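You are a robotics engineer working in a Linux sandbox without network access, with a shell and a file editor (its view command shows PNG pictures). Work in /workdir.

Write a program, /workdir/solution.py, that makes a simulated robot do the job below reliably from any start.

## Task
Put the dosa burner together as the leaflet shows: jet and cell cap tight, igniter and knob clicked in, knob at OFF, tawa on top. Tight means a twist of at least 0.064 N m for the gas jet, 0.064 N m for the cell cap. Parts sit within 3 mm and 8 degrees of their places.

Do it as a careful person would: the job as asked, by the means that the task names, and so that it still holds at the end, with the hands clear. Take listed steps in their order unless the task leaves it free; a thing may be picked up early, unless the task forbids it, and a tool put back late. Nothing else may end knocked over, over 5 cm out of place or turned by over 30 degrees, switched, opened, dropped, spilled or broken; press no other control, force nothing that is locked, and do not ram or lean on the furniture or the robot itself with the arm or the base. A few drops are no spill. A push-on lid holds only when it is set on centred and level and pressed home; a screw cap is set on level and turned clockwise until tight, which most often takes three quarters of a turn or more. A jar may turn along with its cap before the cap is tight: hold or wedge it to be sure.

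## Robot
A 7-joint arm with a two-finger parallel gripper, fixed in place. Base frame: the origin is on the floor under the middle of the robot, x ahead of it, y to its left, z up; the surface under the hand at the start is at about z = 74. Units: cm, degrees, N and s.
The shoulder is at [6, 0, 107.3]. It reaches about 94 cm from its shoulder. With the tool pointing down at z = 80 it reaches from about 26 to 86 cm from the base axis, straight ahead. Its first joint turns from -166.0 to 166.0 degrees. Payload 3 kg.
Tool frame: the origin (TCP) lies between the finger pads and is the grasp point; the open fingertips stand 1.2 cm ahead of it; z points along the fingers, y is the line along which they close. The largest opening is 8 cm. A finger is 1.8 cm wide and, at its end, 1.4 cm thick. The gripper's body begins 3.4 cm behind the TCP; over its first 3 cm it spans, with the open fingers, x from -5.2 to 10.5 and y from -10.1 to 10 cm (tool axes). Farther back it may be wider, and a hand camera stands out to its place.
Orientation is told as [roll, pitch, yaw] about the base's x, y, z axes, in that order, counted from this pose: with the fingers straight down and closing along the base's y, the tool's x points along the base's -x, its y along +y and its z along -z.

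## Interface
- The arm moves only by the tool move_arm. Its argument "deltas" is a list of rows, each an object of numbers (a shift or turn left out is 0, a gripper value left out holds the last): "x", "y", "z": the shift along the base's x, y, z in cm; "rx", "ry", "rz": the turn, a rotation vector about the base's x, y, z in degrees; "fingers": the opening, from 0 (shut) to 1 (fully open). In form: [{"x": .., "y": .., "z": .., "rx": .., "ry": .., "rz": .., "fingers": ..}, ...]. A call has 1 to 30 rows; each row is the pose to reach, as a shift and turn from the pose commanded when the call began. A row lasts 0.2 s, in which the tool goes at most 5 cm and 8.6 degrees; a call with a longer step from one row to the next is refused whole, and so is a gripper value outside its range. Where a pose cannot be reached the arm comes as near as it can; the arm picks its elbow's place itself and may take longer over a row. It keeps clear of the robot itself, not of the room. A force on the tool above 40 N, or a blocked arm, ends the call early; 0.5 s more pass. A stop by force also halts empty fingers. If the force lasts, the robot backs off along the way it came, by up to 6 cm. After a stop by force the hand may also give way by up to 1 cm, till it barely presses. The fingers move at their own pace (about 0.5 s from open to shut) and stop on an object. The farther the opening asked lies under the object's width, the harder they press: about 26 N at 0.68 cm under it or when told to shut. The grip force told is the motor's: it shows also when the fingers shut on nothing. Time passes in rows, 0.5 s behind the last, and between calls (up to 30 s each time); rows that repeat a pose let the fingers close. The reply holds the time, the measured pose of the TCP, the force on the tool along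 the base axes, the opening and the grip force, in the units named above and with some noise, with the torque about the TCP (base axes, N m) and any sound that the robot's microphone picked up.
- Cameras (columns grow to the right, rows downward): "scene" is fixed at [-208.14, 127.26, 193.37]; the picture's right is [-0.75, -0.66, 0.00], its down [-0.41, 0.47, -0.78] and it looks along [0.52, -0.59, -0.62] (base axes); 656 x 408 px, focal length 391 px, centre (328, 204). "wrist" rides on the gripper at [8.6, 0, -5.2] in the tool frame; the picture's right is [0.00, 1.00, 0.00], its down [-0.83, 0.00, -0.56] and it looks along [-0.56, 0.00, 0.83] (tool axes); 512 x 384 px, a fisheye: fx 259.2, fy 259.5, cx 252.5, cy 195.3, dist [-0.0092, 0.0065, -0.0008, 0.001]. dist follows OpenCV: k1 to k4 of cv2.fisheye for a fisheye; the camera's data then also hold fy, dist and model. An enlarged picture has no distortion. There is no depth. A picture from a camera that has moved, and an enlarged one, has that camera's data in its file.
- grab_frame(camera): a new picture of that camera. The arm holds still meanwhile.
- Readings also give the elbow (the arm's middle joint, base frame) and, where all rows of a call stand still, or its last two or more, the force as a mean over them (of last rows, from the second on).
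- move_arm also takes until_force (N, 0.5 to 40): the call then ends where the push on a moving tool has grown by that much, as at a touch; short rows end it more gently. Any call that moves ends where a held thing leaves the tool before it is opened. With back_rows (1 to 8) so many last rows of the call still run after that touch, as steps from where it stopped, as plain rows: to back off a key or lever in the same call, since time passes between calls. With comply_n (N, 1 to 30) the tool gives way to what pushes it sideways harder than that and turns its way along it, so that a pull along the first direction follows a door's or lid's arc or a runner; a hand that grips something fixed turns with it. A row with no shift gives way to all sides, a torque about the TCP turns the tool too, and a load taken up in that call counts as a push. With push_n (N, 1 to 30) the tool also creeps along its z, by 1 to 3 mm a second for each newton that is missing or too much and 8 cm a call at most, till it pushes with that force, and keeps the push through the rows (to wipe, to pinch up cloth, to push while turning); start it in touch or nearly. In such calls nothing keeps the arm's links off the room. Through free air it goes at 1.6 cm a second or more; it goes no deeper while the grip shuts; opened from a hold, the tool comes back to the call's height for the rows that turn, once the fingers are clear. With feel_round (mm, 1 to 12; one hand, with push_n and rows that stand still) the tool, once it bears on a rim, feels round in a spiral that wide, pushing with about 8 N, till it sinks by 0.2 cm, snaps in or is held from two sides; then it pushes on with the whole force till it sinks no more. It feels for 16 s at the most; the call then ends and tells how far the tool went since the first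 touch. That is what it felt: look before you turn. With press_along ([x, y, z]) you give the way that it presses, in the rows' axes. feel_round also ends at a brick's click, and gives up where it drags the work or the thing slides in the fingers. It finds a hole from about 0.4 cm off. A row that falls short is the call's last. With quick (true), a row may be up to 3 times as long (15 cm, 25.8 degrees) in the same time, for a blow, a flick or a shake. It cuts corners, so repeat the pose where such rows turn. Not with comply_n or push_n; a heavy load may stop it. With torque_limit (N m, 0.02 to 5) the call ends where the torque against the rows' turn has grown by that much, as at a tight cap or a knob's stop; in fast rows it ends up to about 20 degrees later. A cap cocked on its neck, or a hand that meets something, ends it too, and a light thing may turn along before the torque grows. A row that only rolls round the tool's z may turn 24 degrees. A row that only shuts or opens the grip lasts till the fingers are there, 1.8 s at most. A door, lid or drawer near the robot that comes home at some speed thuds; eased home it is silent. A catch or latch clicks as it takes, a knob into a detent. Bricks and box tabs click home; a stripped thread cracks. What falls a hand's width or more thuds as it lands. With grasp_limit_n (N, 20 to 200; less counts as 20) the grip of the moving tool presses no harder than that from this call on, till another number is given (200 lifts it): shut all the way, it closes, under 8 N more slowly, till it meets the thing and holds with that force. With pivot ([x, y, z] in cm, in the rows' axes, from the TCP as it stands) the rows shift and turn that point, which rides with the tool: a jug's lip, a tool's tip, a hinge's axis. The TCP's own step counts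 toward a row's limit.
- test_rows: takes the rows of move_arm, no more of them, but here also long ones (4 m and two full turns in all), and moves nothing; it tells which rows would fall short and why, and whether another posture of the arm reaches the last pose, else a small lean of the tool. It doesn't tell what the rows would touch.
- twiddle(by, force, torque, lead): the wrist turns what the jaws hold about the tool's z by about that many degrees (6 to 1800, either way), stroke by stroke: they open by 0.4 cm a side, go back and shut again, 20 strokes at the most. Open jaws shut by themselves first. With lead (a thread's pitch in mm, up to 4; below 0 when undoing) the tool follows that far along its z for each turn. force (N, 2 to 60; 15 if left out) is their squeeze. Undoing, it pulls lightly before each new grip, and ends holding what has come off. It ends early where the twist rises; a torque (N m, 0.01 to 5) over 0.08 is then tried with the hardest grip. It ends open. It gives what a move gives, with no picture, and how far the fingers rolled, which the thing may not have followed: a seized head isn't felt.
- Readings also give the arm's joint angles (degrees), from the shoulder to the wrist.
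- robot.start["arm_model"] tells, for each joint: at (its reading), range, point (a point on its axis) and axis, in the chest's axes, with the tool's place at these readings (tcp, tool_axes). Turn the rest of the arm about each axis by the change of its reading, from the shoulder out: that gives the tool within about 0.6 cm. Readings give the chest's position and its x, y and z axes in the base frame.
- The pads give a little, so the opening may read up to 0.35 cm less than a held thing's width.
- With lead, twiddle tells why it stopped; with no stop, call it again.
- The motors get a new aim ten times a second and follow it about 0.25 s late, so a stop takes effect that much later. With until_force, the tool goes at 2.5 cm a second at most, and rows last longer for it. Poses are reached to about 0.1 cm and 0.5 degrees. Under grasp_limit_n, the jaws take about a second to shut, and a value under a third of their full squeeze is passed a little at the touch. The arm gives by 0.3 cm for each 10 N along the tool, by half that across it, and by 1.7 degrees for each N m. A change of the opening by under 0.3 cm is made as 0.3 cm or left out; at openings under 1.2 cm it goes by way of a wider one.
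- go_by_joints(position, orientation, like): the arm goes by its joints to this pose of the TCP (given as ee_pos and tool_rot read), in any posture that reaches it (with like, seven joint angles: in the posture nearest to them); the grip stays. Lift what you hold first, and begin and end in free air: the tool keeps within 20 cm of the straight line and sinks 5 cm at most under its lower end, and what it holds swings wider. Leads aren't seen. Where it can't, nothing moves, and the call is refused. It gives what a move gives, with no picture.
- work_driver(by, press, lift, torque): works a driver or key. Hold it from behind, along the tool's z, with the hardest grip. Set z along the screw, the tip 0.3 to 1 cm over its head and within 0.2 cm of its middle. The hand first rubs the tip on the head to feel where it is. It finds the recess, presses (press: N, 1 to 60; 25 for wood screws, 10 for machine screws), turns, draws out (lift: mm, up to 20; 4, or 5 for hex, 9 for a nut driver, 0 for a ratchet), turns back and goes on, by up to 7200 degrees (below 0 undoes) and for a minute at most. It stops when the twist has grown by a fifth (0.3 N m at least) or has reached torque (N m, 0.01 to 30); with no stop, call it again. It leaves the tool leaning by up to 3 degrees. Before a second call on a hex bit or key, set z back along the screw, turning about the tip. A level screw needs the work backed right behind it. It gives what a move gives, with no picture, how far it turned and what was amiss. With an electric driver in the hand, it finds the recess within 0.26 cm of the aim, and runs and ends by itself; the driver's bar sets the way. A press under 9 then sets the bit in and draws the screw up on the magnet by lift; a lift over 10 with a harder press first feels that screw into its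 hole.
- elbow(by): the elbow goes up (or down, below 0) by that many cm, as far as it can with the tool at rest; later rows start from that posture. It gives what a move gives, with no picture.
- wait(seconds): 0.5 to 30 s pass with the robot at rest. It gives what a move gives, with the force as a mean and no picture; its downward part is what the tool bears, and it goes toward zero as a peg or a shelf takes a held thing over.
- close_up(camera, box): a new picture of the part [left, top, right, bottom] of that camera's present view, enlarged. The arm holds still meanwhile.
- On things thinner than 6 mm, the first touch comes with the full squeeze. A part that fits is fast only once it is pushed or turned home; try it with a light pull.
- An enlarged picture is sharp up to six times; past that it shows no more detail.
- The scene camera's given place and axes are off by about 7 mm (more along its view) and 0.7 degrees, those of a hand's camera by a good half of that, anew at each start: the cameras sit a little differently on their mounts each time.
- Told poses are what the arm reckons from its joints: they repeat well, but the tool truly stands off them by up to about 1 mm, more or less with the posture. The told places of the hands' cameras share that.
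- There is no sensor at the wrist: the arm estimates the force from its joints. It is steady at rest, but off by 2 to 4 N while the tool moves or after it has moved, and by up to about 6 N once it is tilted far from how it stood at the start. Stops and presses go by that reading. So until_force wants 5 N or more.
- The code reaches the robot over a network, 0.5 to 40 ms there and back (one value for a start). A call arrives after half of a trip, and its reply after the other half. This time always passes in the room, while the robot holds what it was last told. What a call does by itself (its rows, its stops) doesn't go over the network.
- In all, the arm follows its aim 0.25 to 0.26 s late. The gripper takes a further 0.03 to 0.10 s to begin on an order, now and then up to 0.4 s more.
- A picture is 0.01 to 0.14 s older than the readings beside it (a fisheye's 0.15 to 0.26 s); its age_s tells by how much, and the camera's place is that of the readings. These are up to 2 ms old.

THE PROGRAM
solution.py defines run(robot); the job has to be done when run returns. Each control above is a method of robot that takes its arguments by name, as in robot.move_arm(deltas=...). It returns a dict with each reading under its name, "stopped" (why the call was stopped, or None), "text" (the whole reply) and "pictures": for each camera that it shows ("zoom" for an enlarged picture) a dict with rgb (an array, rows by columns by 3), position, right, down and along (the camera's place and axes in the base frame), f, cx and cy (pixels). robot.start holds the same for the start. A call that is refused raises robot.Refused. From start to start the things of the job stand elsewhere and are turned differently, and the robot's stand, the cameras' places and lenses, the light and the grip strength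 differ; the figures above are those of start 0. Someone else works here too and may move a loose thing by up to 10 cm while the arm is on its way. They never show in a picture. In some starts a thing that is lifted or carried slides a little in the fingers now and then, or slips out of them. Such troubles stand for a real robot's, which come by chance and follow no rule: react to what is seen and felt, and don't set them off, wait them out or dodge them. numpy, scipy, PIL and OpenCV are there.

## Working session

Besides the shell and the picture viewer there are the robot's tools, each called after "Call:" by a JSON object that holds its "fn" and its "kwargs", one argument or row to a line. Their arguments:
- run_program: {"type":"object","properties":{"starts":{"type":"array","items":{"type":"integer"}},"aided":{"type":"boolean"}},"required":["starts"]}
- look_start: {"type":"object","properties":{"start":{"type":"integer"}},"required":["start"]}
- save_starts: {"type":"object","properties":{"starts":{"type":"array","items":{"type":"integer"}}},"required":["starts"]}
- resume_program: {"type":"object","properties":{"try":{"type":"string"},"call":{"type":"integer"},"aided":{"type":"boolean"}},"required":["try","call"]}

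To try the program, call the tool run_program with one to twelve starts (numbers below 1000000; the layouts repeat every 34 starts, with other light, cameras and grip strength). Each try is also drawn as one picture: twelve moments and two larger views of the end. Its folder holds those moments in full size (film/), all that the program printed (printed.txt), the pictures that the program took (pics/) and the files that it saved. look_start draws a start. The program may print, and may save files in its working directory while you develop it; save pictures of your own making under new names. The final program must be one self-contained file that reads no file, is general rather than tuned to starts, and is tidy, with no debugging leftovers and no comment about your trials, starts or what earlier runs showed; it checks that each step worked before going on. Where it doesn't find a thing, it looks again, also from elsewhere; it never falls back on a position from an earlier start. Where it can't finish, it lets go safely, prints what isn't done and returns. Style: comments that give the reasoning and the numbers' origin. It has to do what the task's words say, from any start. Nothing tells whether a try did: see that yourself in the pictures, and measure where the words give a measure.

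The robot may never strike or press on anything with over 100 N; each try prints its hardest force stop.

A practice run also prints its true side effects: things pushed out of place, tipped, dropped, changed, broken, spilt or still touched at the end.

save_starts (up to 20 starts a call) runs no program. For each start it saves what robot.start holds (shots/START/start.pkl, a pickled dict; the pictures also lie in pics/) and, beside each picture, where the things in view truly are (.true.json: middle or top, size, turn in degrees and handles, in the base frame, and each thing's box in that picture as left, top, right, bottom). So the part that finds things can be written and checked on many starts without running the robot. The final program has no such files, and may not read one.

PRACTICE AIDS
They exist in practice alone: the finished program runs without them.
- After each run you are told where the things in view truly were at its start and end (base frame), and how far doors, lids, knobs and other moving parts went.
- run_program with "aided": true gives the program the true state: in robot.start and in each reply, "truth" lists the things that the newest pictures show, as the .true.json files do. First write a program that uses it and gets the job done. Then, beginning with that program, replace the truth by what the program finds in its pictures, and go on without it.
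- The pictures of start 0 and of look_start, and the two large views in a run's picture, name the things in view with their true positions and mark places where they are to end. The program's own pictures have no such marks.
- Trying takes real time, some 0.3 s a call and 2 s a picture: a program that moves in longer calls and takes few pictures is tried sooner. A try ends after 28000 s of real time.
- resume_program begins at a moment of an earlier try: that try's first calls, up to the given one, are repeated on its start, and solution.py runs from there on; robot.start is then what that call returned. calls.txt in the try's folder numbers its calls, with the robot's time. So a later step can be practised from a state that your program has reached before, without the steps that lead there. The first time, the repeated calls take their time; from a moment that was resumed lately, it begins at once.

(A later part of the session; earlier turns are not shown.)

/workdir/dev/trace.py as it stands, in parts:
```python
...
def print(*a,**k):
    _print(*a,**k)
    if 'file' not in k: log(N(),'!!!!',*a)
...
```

Call:
{"fn": "run_program", "kwargs": {
  "starts": [224,225,226,227,228,229,230,231,232,233,234,235]
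}}

```text
start 224: the program ran to its end; ended at 962 s after 572 calls; force stops 0; side effects: none; picture: runs/066_start224/film.png
truly, at the start (base frame, cm): steel burner body middle [53.1, 36.1, 78.7], turned -45.0 degrees; drip pan middle [17.5, 57.4, 75.7], turned 23.0 degrees; burner cup middle [41.7, 52.0, 76.3], turned -45.0 degrees; flame ring middle [35.6, 46.0, 75.8], turned -45.0 degrees; burner top middle [32.1, 38.6, 75.7], turned 92.0 degrees; round pan stand middle [36.2, 68.0, 78.0], turned -45.0 degrees; black iron tawa middle [75.3, 17.0, 77.4], turned -141.0 degrees; gas jet middle [33.1, 53.3, 75.7], turned 54.0 degrees; spark igniter middle [46.5, 60.6, 75.6], turned 157.0 degrees; parts board middle [33.2, 58.0, 75.1], turned -45.0 degrees
truly, at the end (base frame, cm): steel burner body middle [53.0, 36.1, 78.7], turned -45.0 degrees; drip pan middle [54.0, 37.1, 81.9], turned -45.0 degrees; round pan stand middle [54.1, 37.0, 84.2], turned -135.0 degrees; black iron tawa middle [54.8, 30.6, 89.6], turned -84.0 degrees; gas knob middle [50.5, 23.3, 82.7], turned -46.0 degrees; cell cap middle [40.3, 33.4, 82.1], turned -106.0 degrees
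cup: it is no longer where it was
the burner is assembled

start 225: the program ran to its end; ended at 1100 s after 656 calls; force stops 0; side effects: none; picture: runs/066_start225/film.png
truly, at the start (base frame, cm): steel burner body middle [52.5, 33.9, 78.7], turned -46.0 degrees; drip pan middle [21.9, 55.3, 75.7], turned -49.0 degrees; burner cup middle [41.3, 51.0, 76.3], turned -49.0 degrees; flame ring middle [33.2, 46.3, 75.8], turned -91.0 degrees; burner top middle [26.8, 39.3, 75.7], turned -93.0 degrees; round pan stand middle [36.9, 67.3, 78.0], turned -49.0 degrees; igniter cell middle [77.8, 5.5, 77.5], turned -47.0 degrees; black iron tawa middle [76.5, 17.2, 77.4], turned -137.0 degrees; gas jet middle [36.3, 53.2, 75.7], turned -49.0 degrees; spark igniter middle [49.2, 61.7, 75.6], turned 37.0 degrees; gas knob middle [71.9, 0.8, 76.2], turned -47.0 degrees; cell cap middle [61.1, 13.7, 75.9], turned -47.0 degrees; parts board middle [76.1, 16.8, 75.1], turned -47.0 degrees
truly, at the end (base frame, cm): steel burner body middle [52.5, 33.7, 78.7], turned -46.0 degrees; drip pan middle [53.5, 34.7, 81.9], turned -45.0 degrees; round pan stand middle [53.5, 34.7, 84.2], turned -135.0 degrees; black iron tawa middle [54.1, 28.1, 89.6], turned -85.0 degrees; gas knob middle [49.7, 21.0, 82.7], turned -46.0 degrees; cell cap middle [39.6, 31.2, 82.1], turned 46.0 degrees
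cap: it is no longer where it was
stand: the arm stopped on its way: stopped in row 19: the held thing left the tool; the commanded pose is now the measured one
the burner is assembled

start 226: the program ran to its end; ended at 844 s after 530 calls; force stops 0; side effects: none; picture: runs/066_start226/film.png
truly, at the start (base frame, cm): steel burner body middle [49.6, 39.7, 78.7], turned -45.0 degrees; drip pan middle [14.4, 58.0, 75.7], turned -141.0 degrees; burner cup middle [36.0, 56.5, 76.3], turned -50.0 degrees; flame ring middle [29.4, 51.0, 75.8], turned -50.0 degrees; burner top middle [23.8, 43.5, 75.7], turned 147.0 degrees; round pan stand middle [31.9, 73.0, 78.0], turned -50.0 degrees; black iron tawa middle [71.0, 19.7, 77.4], turned -133.0 degrees; gas jet middle [27.7, 59.6, 75.7], turned -41.0 degrees; spark igniter middle [42.9, 62.6, 77.0], turned -50.0 degrees; gas knob middle [67.6, 3.0, 76.2], turned -43.0 degrees; cell cap middle [55.9, 15.2, 75.9], turned -43.0 degrees; parts board middle [28.1, 63.2, 75.1], turned -50.0 degrees
truly, at the end (base frame, cm): steel burner body middle [49.6, 39.6, 78.7], turned -45.0 degrees; drip pan middle [50.6, 40.6, 81.9], turned -44.0 degrees; round pan stand middle [50.5, 40.7, 84.2], turned -134.0 degrees; black iron tawa middle [51.4, 34.0, 89.6], turned -84.0 degrees; gas knob middle [47.0, 26.8, 82.7], turned -45.0 degrees; cell cap middle [36.8, 37.0, 82.1], turned 25.0 degrees
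jet: it is no longer where it was
the burner is assembled

start 227: the program ran to its end; ended at 894 s after 540 calls; force stops 0; side effects: none; picture: runs/066_start227/film.png
truly, at the start (base frame, cm): steel burner body middle [57.6, 34.4, 78.7], turned -45.0 degrees; drip pan middle [23.0, 53.4, 75.7], turned -122.0 degrees; burner cup middle [44.5, 48.6, 76.3], turned -50.0 degrees; flame ring middle [37.9, 43.0, 75.8], turned -50.0 degrees; burner top middle [27.6, 38.1, 75.7], turned -50.0 degrees; round pan stand middle [40.3, 65.0, 78.0], turned -50.0 degrees; igniter cell middle [78.7, 4.4, 77.5], turned -45.0 degrees; black iron tawa middle [77.0, 16.1, 77.4], turned -135.0 degrees; gas jet middle [39.5, 50.9, 75.7], turned -50.0 degrees; spark igniter middle [54.8, 53.6, 75.6], turned 26.0 degrees; gas knob middle [72.9, -0.4, 76.2], turned -45.0 degrees; cell cap middle [61.7, 12.1, 75.9], turned -45.0 degrees
truly, at the end (base frame, cm): steel burner body middle [57.4, 34.2, 78.7], turned -45.0 degrees; black iron tawa middle [59.1, 28.5, 89.6], turned -84.0 degrees; gas knob middle [54.7, 21.5, 82.7], turned -47.0 degrees; cell cap middle [44.6, 31.7, 82.1], turned -89.0 degrees
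the burner is assembled

start 228: the program ran to its end; ended at 894 s after 589 calls; force stops 1, the hardest at 40 N; side effects: none; picture: runs/066_start228/film.png
truly, at the start (base frame, cm): steel burner body middle [48.0, 46.4, 78.7], turned -44.0 degrees; drip pan middle [13.5, 64.3, 75.7], turned -39.0 degrees; burner cup middle [34.6, 60.7, 76.3], turned -44.0 degrees; flame ring middle [26.9, 57.0, 75.8], turned 136.0 degrees; burner top middle [18.2, 48.8, 75.7], turned -162.0 degrees; round pan stand middle [28.9, 76.6, 78.0], turned -44.0 degrees; igniter cell middle [71.8, 13.4, 77.5], turned -39.0 degrees; black iron tawa middle [68.9, 24.9, 77.4], turned -129.0 degrees; gas jet middle [29.4, 62.5, 75.7], turned -44.0 degrees; spark igniter middle [41.5, 69.5, 75.6], turned -151.0 degrees; gas knob middle [66.5, 8.0, 76.2], turned -39.0 degrees; cell cap middle [54.1, 19.4, 75.9], turned -39.0 degrees; parts board middle [68.5, 24.4, 75.1], turned -39.0 degrees
truly, at the end (base frame, cm): steel burner body middle [48.0, 46.3, 78.7], turned -44.0 degrees; drip pan middle [49.0, 47.4, 81.9], turned -43.0 degrees; round pan stand middle [49.0, 47.4, 84.2], turned -44.0 degrees; black iron tawa middle [49.9, 40.8, 89.6], turned -83.0 degrees; gas knob middle [45.7, 33.5, 82.7], turned -45.0 degrees; cell cap middle [35.3, 43.4, 82.1], turned 29.0 degrees
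the burner is assembled

start 229: the program ran to its end; ended at 896 s after 554 calls; force stops 0; side effects: none; picture: runs/066_start229/film.png
truly, at the start (base frame, cm): steel burner body middle [36.9, 42.0, 78.7], turned -46.0 degrees; drip pan middle [2.6, 62.6, 75.7], turned 177.0 degrees; burner cup middle [27.2, 58.9, 76.3], turned -47.0 degrees; flame ring middle [21.8, 52.6, 75.8], turned -148.0 degrees; burner top middle [13.7, 46.7, 75.7], turned 134.0 degrees; round pan stand middle [22.9, 78.0, 78.0], turned 114.0 degrees; igniter cell middle [61.5, 13.6, 77.5], turned -48.0 degrees; black iron tawa middle [60.5, 25.4, 77.4], turned -138.0 degrees; gas jet middle [20.1, 59.6, 75.7], turned 67.0 degrees; spark igniter middle [33.9, 70.0, 75.6], turned -153.0 degrees; gas knob middle [55.5, 9.1, 76.2], turned -48.0 degrees; cell cap middle [45.0, 22.3, 75.9], turned -48.0 degrees; parts board middle [60.0, 25.0, 75.1], turned -48.0 degrees
truly, at the end (base frame, cm): steel burner body middle [37.0, 41.6, 78.7], turned -47.0 degrees; black iron tawa middle [38.6, 36.0, 89.6], turned -86.0 degrees; gas knob middle [34.0, 28.9, 82.7], turned -47.0 degrees; cell cap middle [24.1, 39.4, 82.1], turned -105.0 degrees
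the burner is assembled

start 230: the program ran to its end; ended at 881 s after 542 calls; force stops 0; side effects: none; picture: runs/066_start230/film.png
truly, at the start (base frame, cm): steel burner body middle [43.6, 42.3, 78.7], turned -45.0 degrees; drip pan middle [15.3, 64.5, 75.7], turned -48.0 degrees; burner cup middle [34.7, 60.6, 76.3], turned -48.0 degrees; flame ring middle [26.0, 56.1, 75.8], turned 2.0 degrees; burner top middle [21.1, 48.3, 75.7], turned 56.0 degrees; round pan stand middle [30.0, 76.8, 78.0], turned -48.0 degrees; igniter cell middle [70.8, 12.5, 77.5], turned -40.0 degrees; black iron tawa middle [68.1, 24.1, 77.4], turned -130.0 degrees; gas jet middle [29.7, 62.8, 75.7], turned -48.0 degrees; spark igniter middle [45.3, 66.4, 75.6], turned 58.0 degrees; gas knob middle [65.5, 7.2, 76.2], turned -40.0 degrees; cell cap middle [53.3, 18.8, 75.9], turned -40.0 degrees
truly, at the end (base frame, cm): steel burner body middle [43.5, 42.1, 78.7], turned -45.0 degrees; black iron tawa middle [45.2, 36.5, 89.6], turned -83.0 degrees; gas knob middle [41.0, 29.3, 82.7], turned -45.0 degrees; cell cap middle [30.8, 39.4, 82.1], turned 27.0 degrees
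the burner is assembled

start 231: the program ran to its end; ended at 855 s after 547 calls; force stops 0; side effects: none; picture: runs/066_start231/film.png
truly, at the start (base frame, cm): steel burner body middle [55.4, 30.4, 78.7], turned -44.0 degrees; drip pan middle [18.0, 46.1, 75.7], turned 21.0 degrees; burner cup middle [40.0, 44.2, 76.3], turned -48.0 degrees; flame ring middle [33.7, 38.5, 75.8], turned -48.0 degrees; burner top middle [26.7, 34.7, 75.7], turned 71.0 degrees; round pan stand middle [34.7, 63.1, 78.0], turned -61.0 degrees; igniter cell middle [76.8, -3.1, 77.5], turned -53.0 degrees; black iron tawa middle [76.7, 8.7, 77.4], turned -143.0 degrees; gas jet middle [35.0, 46.4, 75.7], turned -48.0 degrees; spark igniter middle [44.0, 50.9, 75.6], turned -175.0 degrees; gas knob middle [70.3, -7.1, 76.2], turned -53.0 degrees; cell cap middle [61.1, 7.0, 75.9], turned -53.0 degrees
truly, at the end (base frame, cm): steel burner body middle [55.3, 30.5, 78.7], turned -44.0 degrees; drip pan middle [56.3, 31.5, 81.9], turned -44.0 degrees; round pan stand middle [56.3, 31.6, 84.2], turned -134.0 degrees; black iron tawa middle [57.2, 24.9, 89.6], turned -83.0 degrees; gas knob middle [53.0, 17.6, 82.7], turned -43.0 degrees; cell cap middle [42.6, 27.6, 82.1], turned -101.0 degrees
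the burner is assembled

start 232: the program ran to its end; ended at 908 s after 557 calls; force stops 0; side effects: none; picture: runs/066_start232/film.png
truly, at the start (base frame, cm): steel burner body middle [51.3, 42.8, 78.7], turned -43.0 degrees; drip pan middle [18.9, 62.6, 75.7], turned 37.0 degrees; burner cup middle [40.3, 59.3, 76.3], turned -46.0 degrees; flame ring middle [34.1, 53.3, 75.8], turned -46.0 degrees; burner top middle [28.6, 47.5, 75.7], turned -46.0 degrees; round pan stand middle [33.3, 76.8, 78.0], turned 124.0 degrees; igniter cell middle [77.1, 12.7, 77.5], turned -45.0 degrees; black iron tawa middle [75.4, 24.4, 77.4], turned -135.0 degrees; gas jet middle [35.2, 61.3, 75.7], turned -46.0 degrees; gas knob middle [71.2, 7.9, 76.2], turned -45.0 degrees; cell cap middle [60.1, 20.6, 75.9], turned -45.0 degrees
truly, at the end (base frame, cm): steel burner body middle [51.2, 42.6, 78.7], turned -44.0 degrees; drip pan middle [52.2, 43.6, 81.9], turned -44.0 degrees; round pan stand middle [52.1, 43.6, 84.2], turned 47.0 degrees; black iron tawa middle [53.1, 36.9, 89.6], turned -82.0 degrees; gas knob middle [48.9, 29.7, 82.7], turned -44.0 degrees; cell cap middle [38.5, 39.6, 82.1], turned -87.0 degrees
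the burner is assembled

start 233: the program ran to its end; ended at 872 s after 546 calls; force stops 0; side effects: none; picture: runs/066_start233/film.png
truly, at the start (base frame, cm): steel burner body middle [48.9, 46.1, 78.7], turned -49.0 degrees; drip pan middle [12.8, 60.6, 75.7], turned 34.0 degrees; burner cup middle [34.9, 62.0, 76.3], turned -41.0 degrees; flame ring middle [29.3, 55.5, 75.8], turned -41.0 degrees; burner top middle [24.0, 45.8, 75.7], turned -48.0 degrees; round pan stand middle [28.2, 77.5, 78.0], turned -41.0 degrees; igniter cell middle [70.7, 13.7, 77.5], turned -42.0 degrees; black iron tawa middle [68.4, 25.4, 77.4], turned -132.0 degrees; gas jet middle [29.6, 63.5, 75.7], turned -41.0 degrees; spark igniter middle [40.6, 71.8, 75.6], turned -161.0 degrees; gas knob middle [65.2, 8.6, 76.2], turned -42.0 degrees; cell cap middle [53.3, 20.6, 75.9], turned -42.0 degrees
truly, at the end (base frame, cm): steel burner body middle [48.8, 45.8, 78.7], turned -48.0 degrees; drip pan middle [49.9, 46.7, 81.9], turned -49.0 degrees; round pan stand middle [49.8, 46.8, 84.2], turned -48.0 degrees; black iron tawa middle [50.2, 40.1, 89.6], turned -87.0 degrees; gas knob middle [45.5, 33.1, 82.7], turned -49.0 degrees; cell cap middle [35.9, 43.9, 82.1], turned 22.0 degrees
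the burner is assembled

start 234: the program ran to its end; ended at 937 s after 575 calls; force stops 0; side effects: none; picture: runs/066_start234/film.png
truly, at the start (base frame, cm): steel burner body middle [49.4, 31.6, 78.7], turned -42.0 degrees; drip pan middle [14.2, 51.3, 75.7], turned 12.0 degrees; burner cup middle [38.2, 48.5, 76.3], turned -45.0 degrees; flame ring middle [32.1, 42.4, 75.8], turned -45.0 degrees; burner top middle [28.1, 35.4, 75.7], turned 88.0 degrees; round pan stand middle [32.7, 64.5, 78.0], turned -45.0 degrees; black iron tawa middle [73.0, 14.5, 77.4], turned -132.0 degrees; gas jet middle [33.0, 50.4, 75.7], turned -45.0 degrees; spark igniter middle [48.7, 56.9, 75.6], turned -115.0 degrees; gas knob middle [69.8, -2.2, 76.2], turned -42.0 degrees; cell cap middle [58.0, 9.8, 75.9], turned -42.0 degrees; parts board middle [72.7, 14.1, 75.1], turned -42.0 degrees
truly, at the end (base frame, cm): steel burner body middle [49.3, 31.6, 78.7], turned -42.0 degrees; drip pan middle [50.3, 32.6, 81.9], turned -43.0 degrees; round pan stand middle [50.3, 32.6, 84.2], turned -132.0 degrees; black iron tawa middle [51.2, 26.1, 89.6], turned -81.0 degrees; gas knob middle [47.3, 18.7, 82.7], turned -43.0 degrees; cell cap middle [36.7, 28.3, 82.1], turned -94.0 degrees
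ring: it is no longer where it was
the burner is assembled

start 235: the program ran to its end; ended at 861 s after 538 calls; force stops 0; side effects: none; picture: runs/066_start235/film.png
truly, at the start (base frame, cm): steel burner body middle [46.0, 50.3, 78.7], turned -45.0 degrees; drip pan middle [7.9, 68.8, 75.7], turned 149.0 degrees; burner cup middle [33.9, 65.2, 76.3], turned -45.0 degrees; flame ring middle [27.8, 59.1, 75.8], turned -45.0 degrees; burner top middle [19.0, 54.9, 75.7], turned 0.0 degrees; round pan stand middle [28.3, 81.1, 78.0], turned -45.0 degrees; igniter cell middle [67.1, 20.9, 77.5], turned -45.0 degrees; black iron tawa middle [65.4, 32.6, 77.4], turned -135.0 degrees; gas jet middle [19.3, 63.0, 75.7], turned -69.0 degrees; spark igniter middle [42.1, 68.4, 75.6], turned -141.0 degrees; gas knob middle [61.3, 16.1, 76.2], turned -45.0 degrees; cell cap middle [50.1, 28.6, 75.9], turned -45.0 degrees
truly, at the end (base frame, cm): steel burner body middle [45.9, 50.1, 78.7], turned -45.0 degrees; round pan stand middle [46.8, 51.1, 84.2], turned -45.0 degrees; black iron tawa middle [47.6, 44.5, 89.6], turned -84.0 degrees; gas knob middle [43.3, 37.3, 82.7], turned -45.0 degrees; cell cap middle [33.1, 47.4, 82.1], turned -113.0 degrees
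the burner is assembled
```

```bash
cd /workdir && python3 - <<'E'
import numpy as np
# start: body, pan, stand, tawa, knob, cap  (x, y, yaw) from the truth lines
D={224:[(53.0,36.1,-45),(54.0,37.1,-45),(54.1,37.0,-135),(54.8,30.6,-84),(50.5,23.3,-46),(40.3,33.4,0)],
225:[(52.5,33.7,-46),(53.5,34.7,-45),(53.5,34.7,-135),(54.1,28.1,-85),(49.7,21.0,-46),(39.6,31.2,0)],
226:[(49.6,39.6,-45),(50.6,40.6,-44),(50.5,40.7,-134),(51.4,34.0,-84),(47.0,26.8,-45),(36.8,37.0,0)],
227:[(57.4,34.2,-45),None,None,(59.1,28.5,-84),(54.7,21.5,-47),(44.6,31.7,0)],
228:[(48.0,46.3,-44),(49.0,47.4,-43),(49.0,47.4,-44),(49.9,40.8,-83),(45.7,33.5,-45),(35.3,43.4,0)],
229:[(37.0,41.6,-47),None,None,(38.6,36.0,-86),(34.0,28.9,-47),(24.1,39.4,0)],
230:[(43.5,42.1,-45),None,None,(45.2,36.5,-83),(41.0,29.3,-45),(30.8,39.4,0)],
231:[(55.3,30.5,-44),(56.3,31.5,-44),(56.3,31.6,-134),(57.2,24.9,-83),(53.0,17.6,-43),(42.6,27.6,0)],
232:[(51.2,42.6,-44),(52.2,43.6,-44),(52.1,43.6,47),(53.1,36.9,-82),(48.9,29.7,-44),(38.5,39.6,0)],
233:[(48.8,45.8,-48),(49.9,46.7,-49),(49.8,46.8,-48),(50.2,40.1,-87),(45.5,33.1,-49),(35.9,43.9,0)],
234:[(49.3,31.6,-42),(50.3,32.6,-43),(50.3,32.6,-132),(51.2,26.1,-81),(47.3,18.7,-43),(36.7,28.3,0)],
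235:[(45.9,50.1,-45),None,(46.8,51.1,-45),(47.6,44.5,-84),(43.3,37.3,-45),(33.1,47.4,0)]}
R=lambda a:np.array([[np.cos(np.radians(a)),-np.sin(np.radians(a))],[np.sin(np.radians(a)),np.cos(np.radians(a))]])
w=lambda a,p:(a+p/2)%p-p/2
for s,(b,*P) in D.items():
    o=np.array(b[:2])+R(b[2])@(0,1.42); out=[]
    for n,p,xy,yaw,per in zip('pan stand tawa knob cap'.split(),P,[(0,0)]*3+[(7.2,-12.33),(-7.2,-12.33)],(0,0,-39,0,None),(360,90,360,360,1)):
        if p is None: out.append(f'{n} hidden   '); continue
        c=np.array(p[:2])-(R(p[2])@(6.6,0) if n=='tawa' else 0)
        out.append(f"{n} {10*np.linalg.norm(c-o-R(b[2])@xy):.1f}mm"+('' if yaw is None else f" {w(p[2]-b[2]-yaw,per):+.0f}°"))
    print(s,' | '.join(out))
import glob,cv2
A=[];B=[]
for s in D:
    f=sorted(glob.glob(f'runs/066_start{s}/pics/*_wrist.png'))
    calls=[l.split() for l in open(f'runs/066_start{s}/calls.txt')]
    for L,g in ((A,f[-3]),(B,f[-1])):
        i=cv2.resize(cv2.imread(g),(400,300),interpolation=cv2.INTER_AREA); i=(255*(i/255.)**.8).astype('uint8'); cv2.putText(i,str(s),(4,18),0,.6,(0,255,255),2); L.append(i)
for L,n in((A,'a'),(B,'b')): cv2.imwrite(f'dev/final_{n}.png',np.vstack([np.hstack(L[i:i+4]) for i in (0,4,8)]))
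E
md5sum solution.py runs/066_start235/solution.py; grep -n -i "start [0-9]\|trial\|debug\|earlier run\|TODO\|truth" solution.py; sed -n 1,30p solution.py
```

```text
224 pan 0.1mm +0° | stand 1.4mm +0° | tawa 1.2mm +0° | knob 1.2mm -1° | cap 1.3mm
225 pan 0.3mm +1° | stand 0.3mm +1° | tawa 0.1mm +0° | knob 0.7mm +0° | cap 1.1mm
226 pan 0.1mm +1° | stand 1.4mm +1° | tawa 1.1mm +0° | knob 0.2mm +0° | cap 0.2mm
227 pan hidden    | stand hidden    | tawa 1.4mm +0° | knob 1.3mm -2° | cap 1.2mm
228 pan 0.8mm +1° | stand 0.8mm +0° | tawa 1.1mm +0° | knob 1.1mm -1° | cap 0.8mm
229 pan hidden    | stand hidden    | tawa 1.0mm +0° | knob 0.7mm +0° | cap 0.3mm
230 pan hidden    | stand hidden    | tawa 1.2mm +1° | knob 1.2mm +0° | cap 1.3mm
231 pan 0.3mm +0° | stand 0.8mm +0° | tawa 1.3mm +0° | knob 1.1mm +1° | cap 0.8mm
232 pan 0.3mm +0° | stand 0.9mm +1° | tawa 1.9mm +1° | knob 1.1mm +0° | cap 1.6mm
233 pan 0.7mm -1° | stand 0.7mm +0° | tawa 0.6mm +0° | knob 0.5mm -1° | cap 0.6mm
234 pan 0.7mm -1° | stand 0.7mm +0° | tawa 0.9mm +0° | knob 0.6mm -1° | cap 0.5mm
235 pan hidden    | stand 1.0mm +0° | tawa 0.4mm +0° | knob 0.2mm +0° | cap 0.8mm
f36e18d622c8400ae1e9ffbf0d28df9c  solution.py
f36e18d622c8400ae1e9ffbf0d28df9c  runs/066_start235/solution.py
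"""Assemble the dosa burner in the order of its leaflet."""
from collections import Counter
from contextlib import suppress
from itertools import product
from typing import NamedTuple

import cv2
import numpy as np
from scipy.optimize import least_squares
from scipy.spatial import cKDTree
from scipy.spatial.transform import Rotation

UP = np.array([0.0, 0.0, 1.0])
TOOL_DOWN = np.diag([-1.0, 1.0, -1.0])      # tool axes at roll = pitch = yaw = 0


def turn(axis, degrees):
    """Rotation matrix about 'x', 'y', 'z' or about a vector."""
    axis = np.eye(3)["xyz".index(axis)] if isinstance(axis, str) else unit(axis)
    return Rotation.from_rotvec(axis * degrees, degrees=True).as_matrix()


def from_rotvec(degrees):
    return Rotation.from_rotvec(degrees, degrees=True).as_matrix()


def to_rotvec(matrix):
    return Rotation.from_matrix(matrix).as_rotvec(degrees=True)
```

View /workdir/dev/final_a.png

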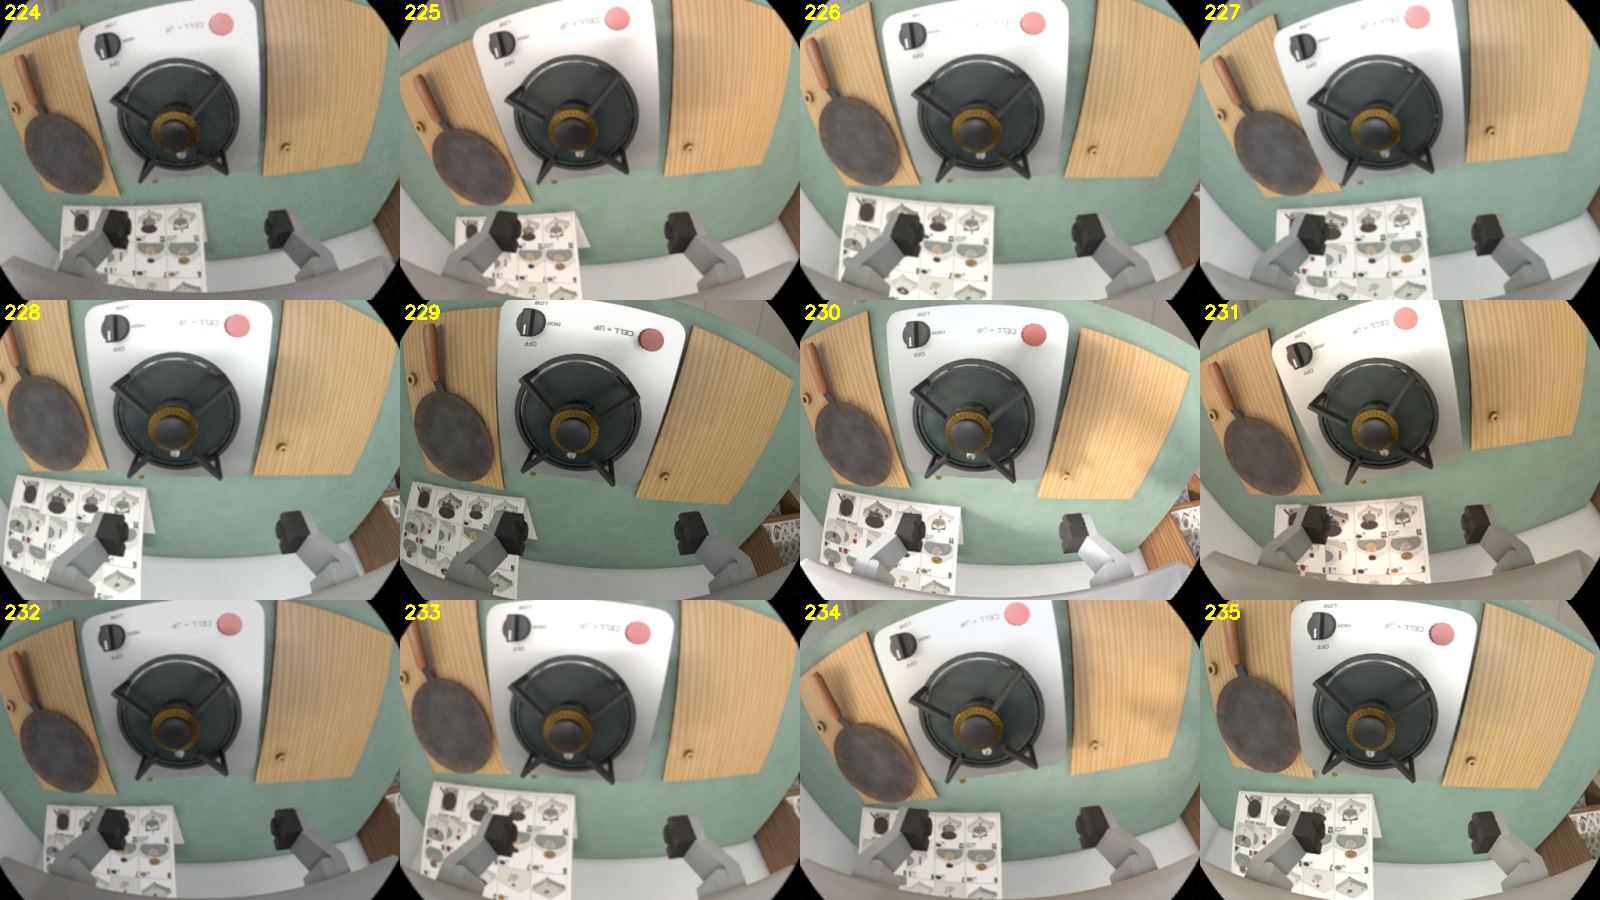

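View /workdir/dev/final_b.png

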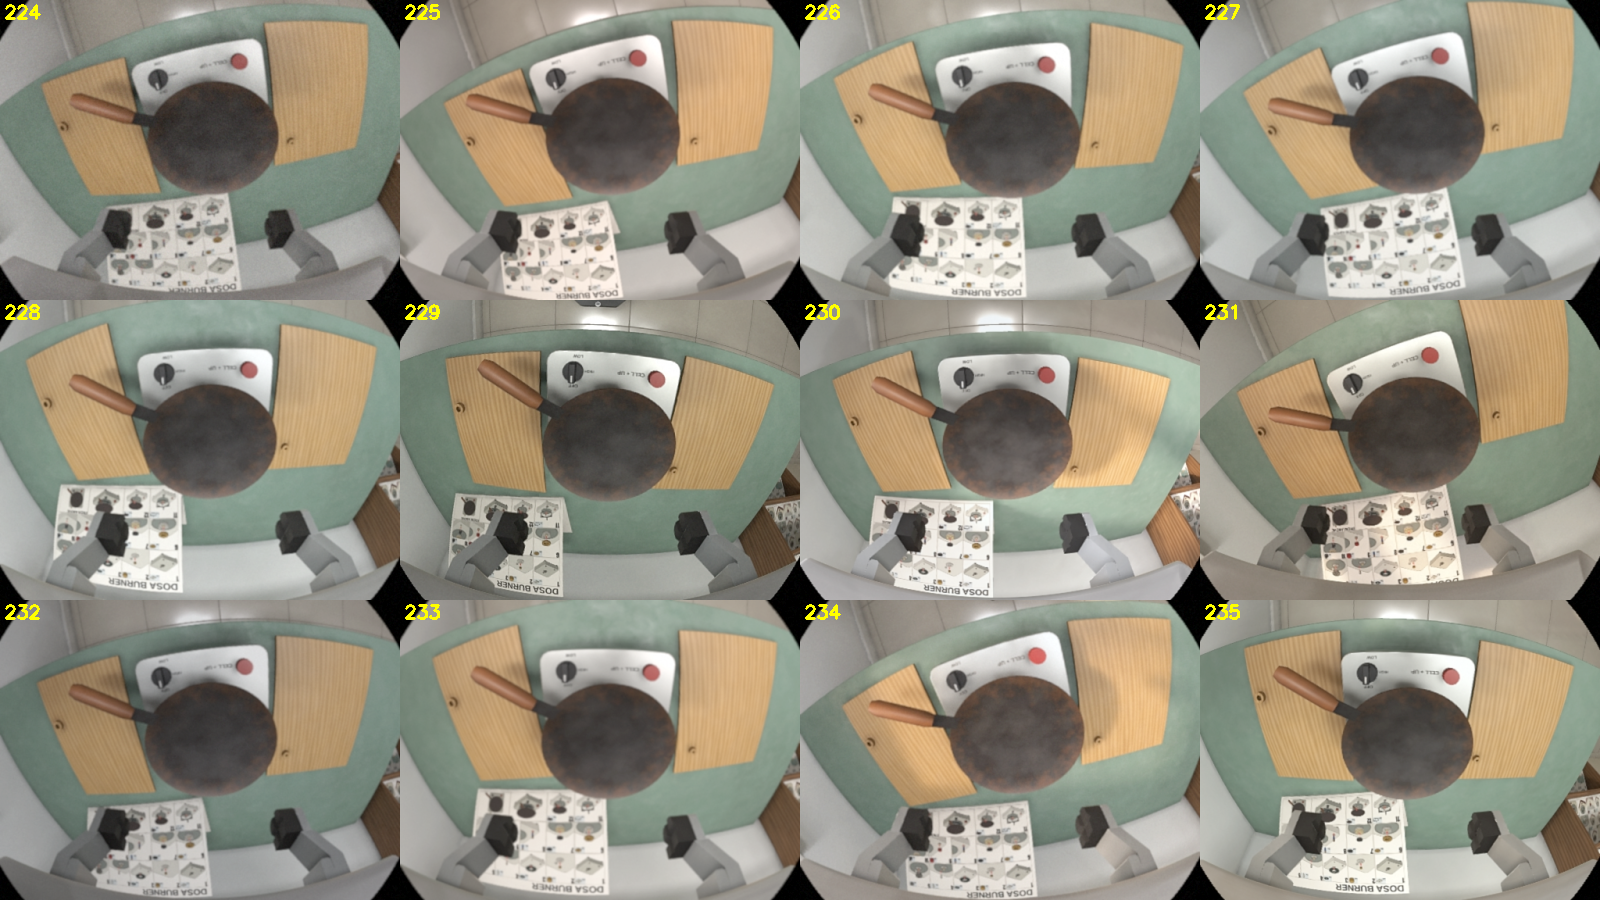

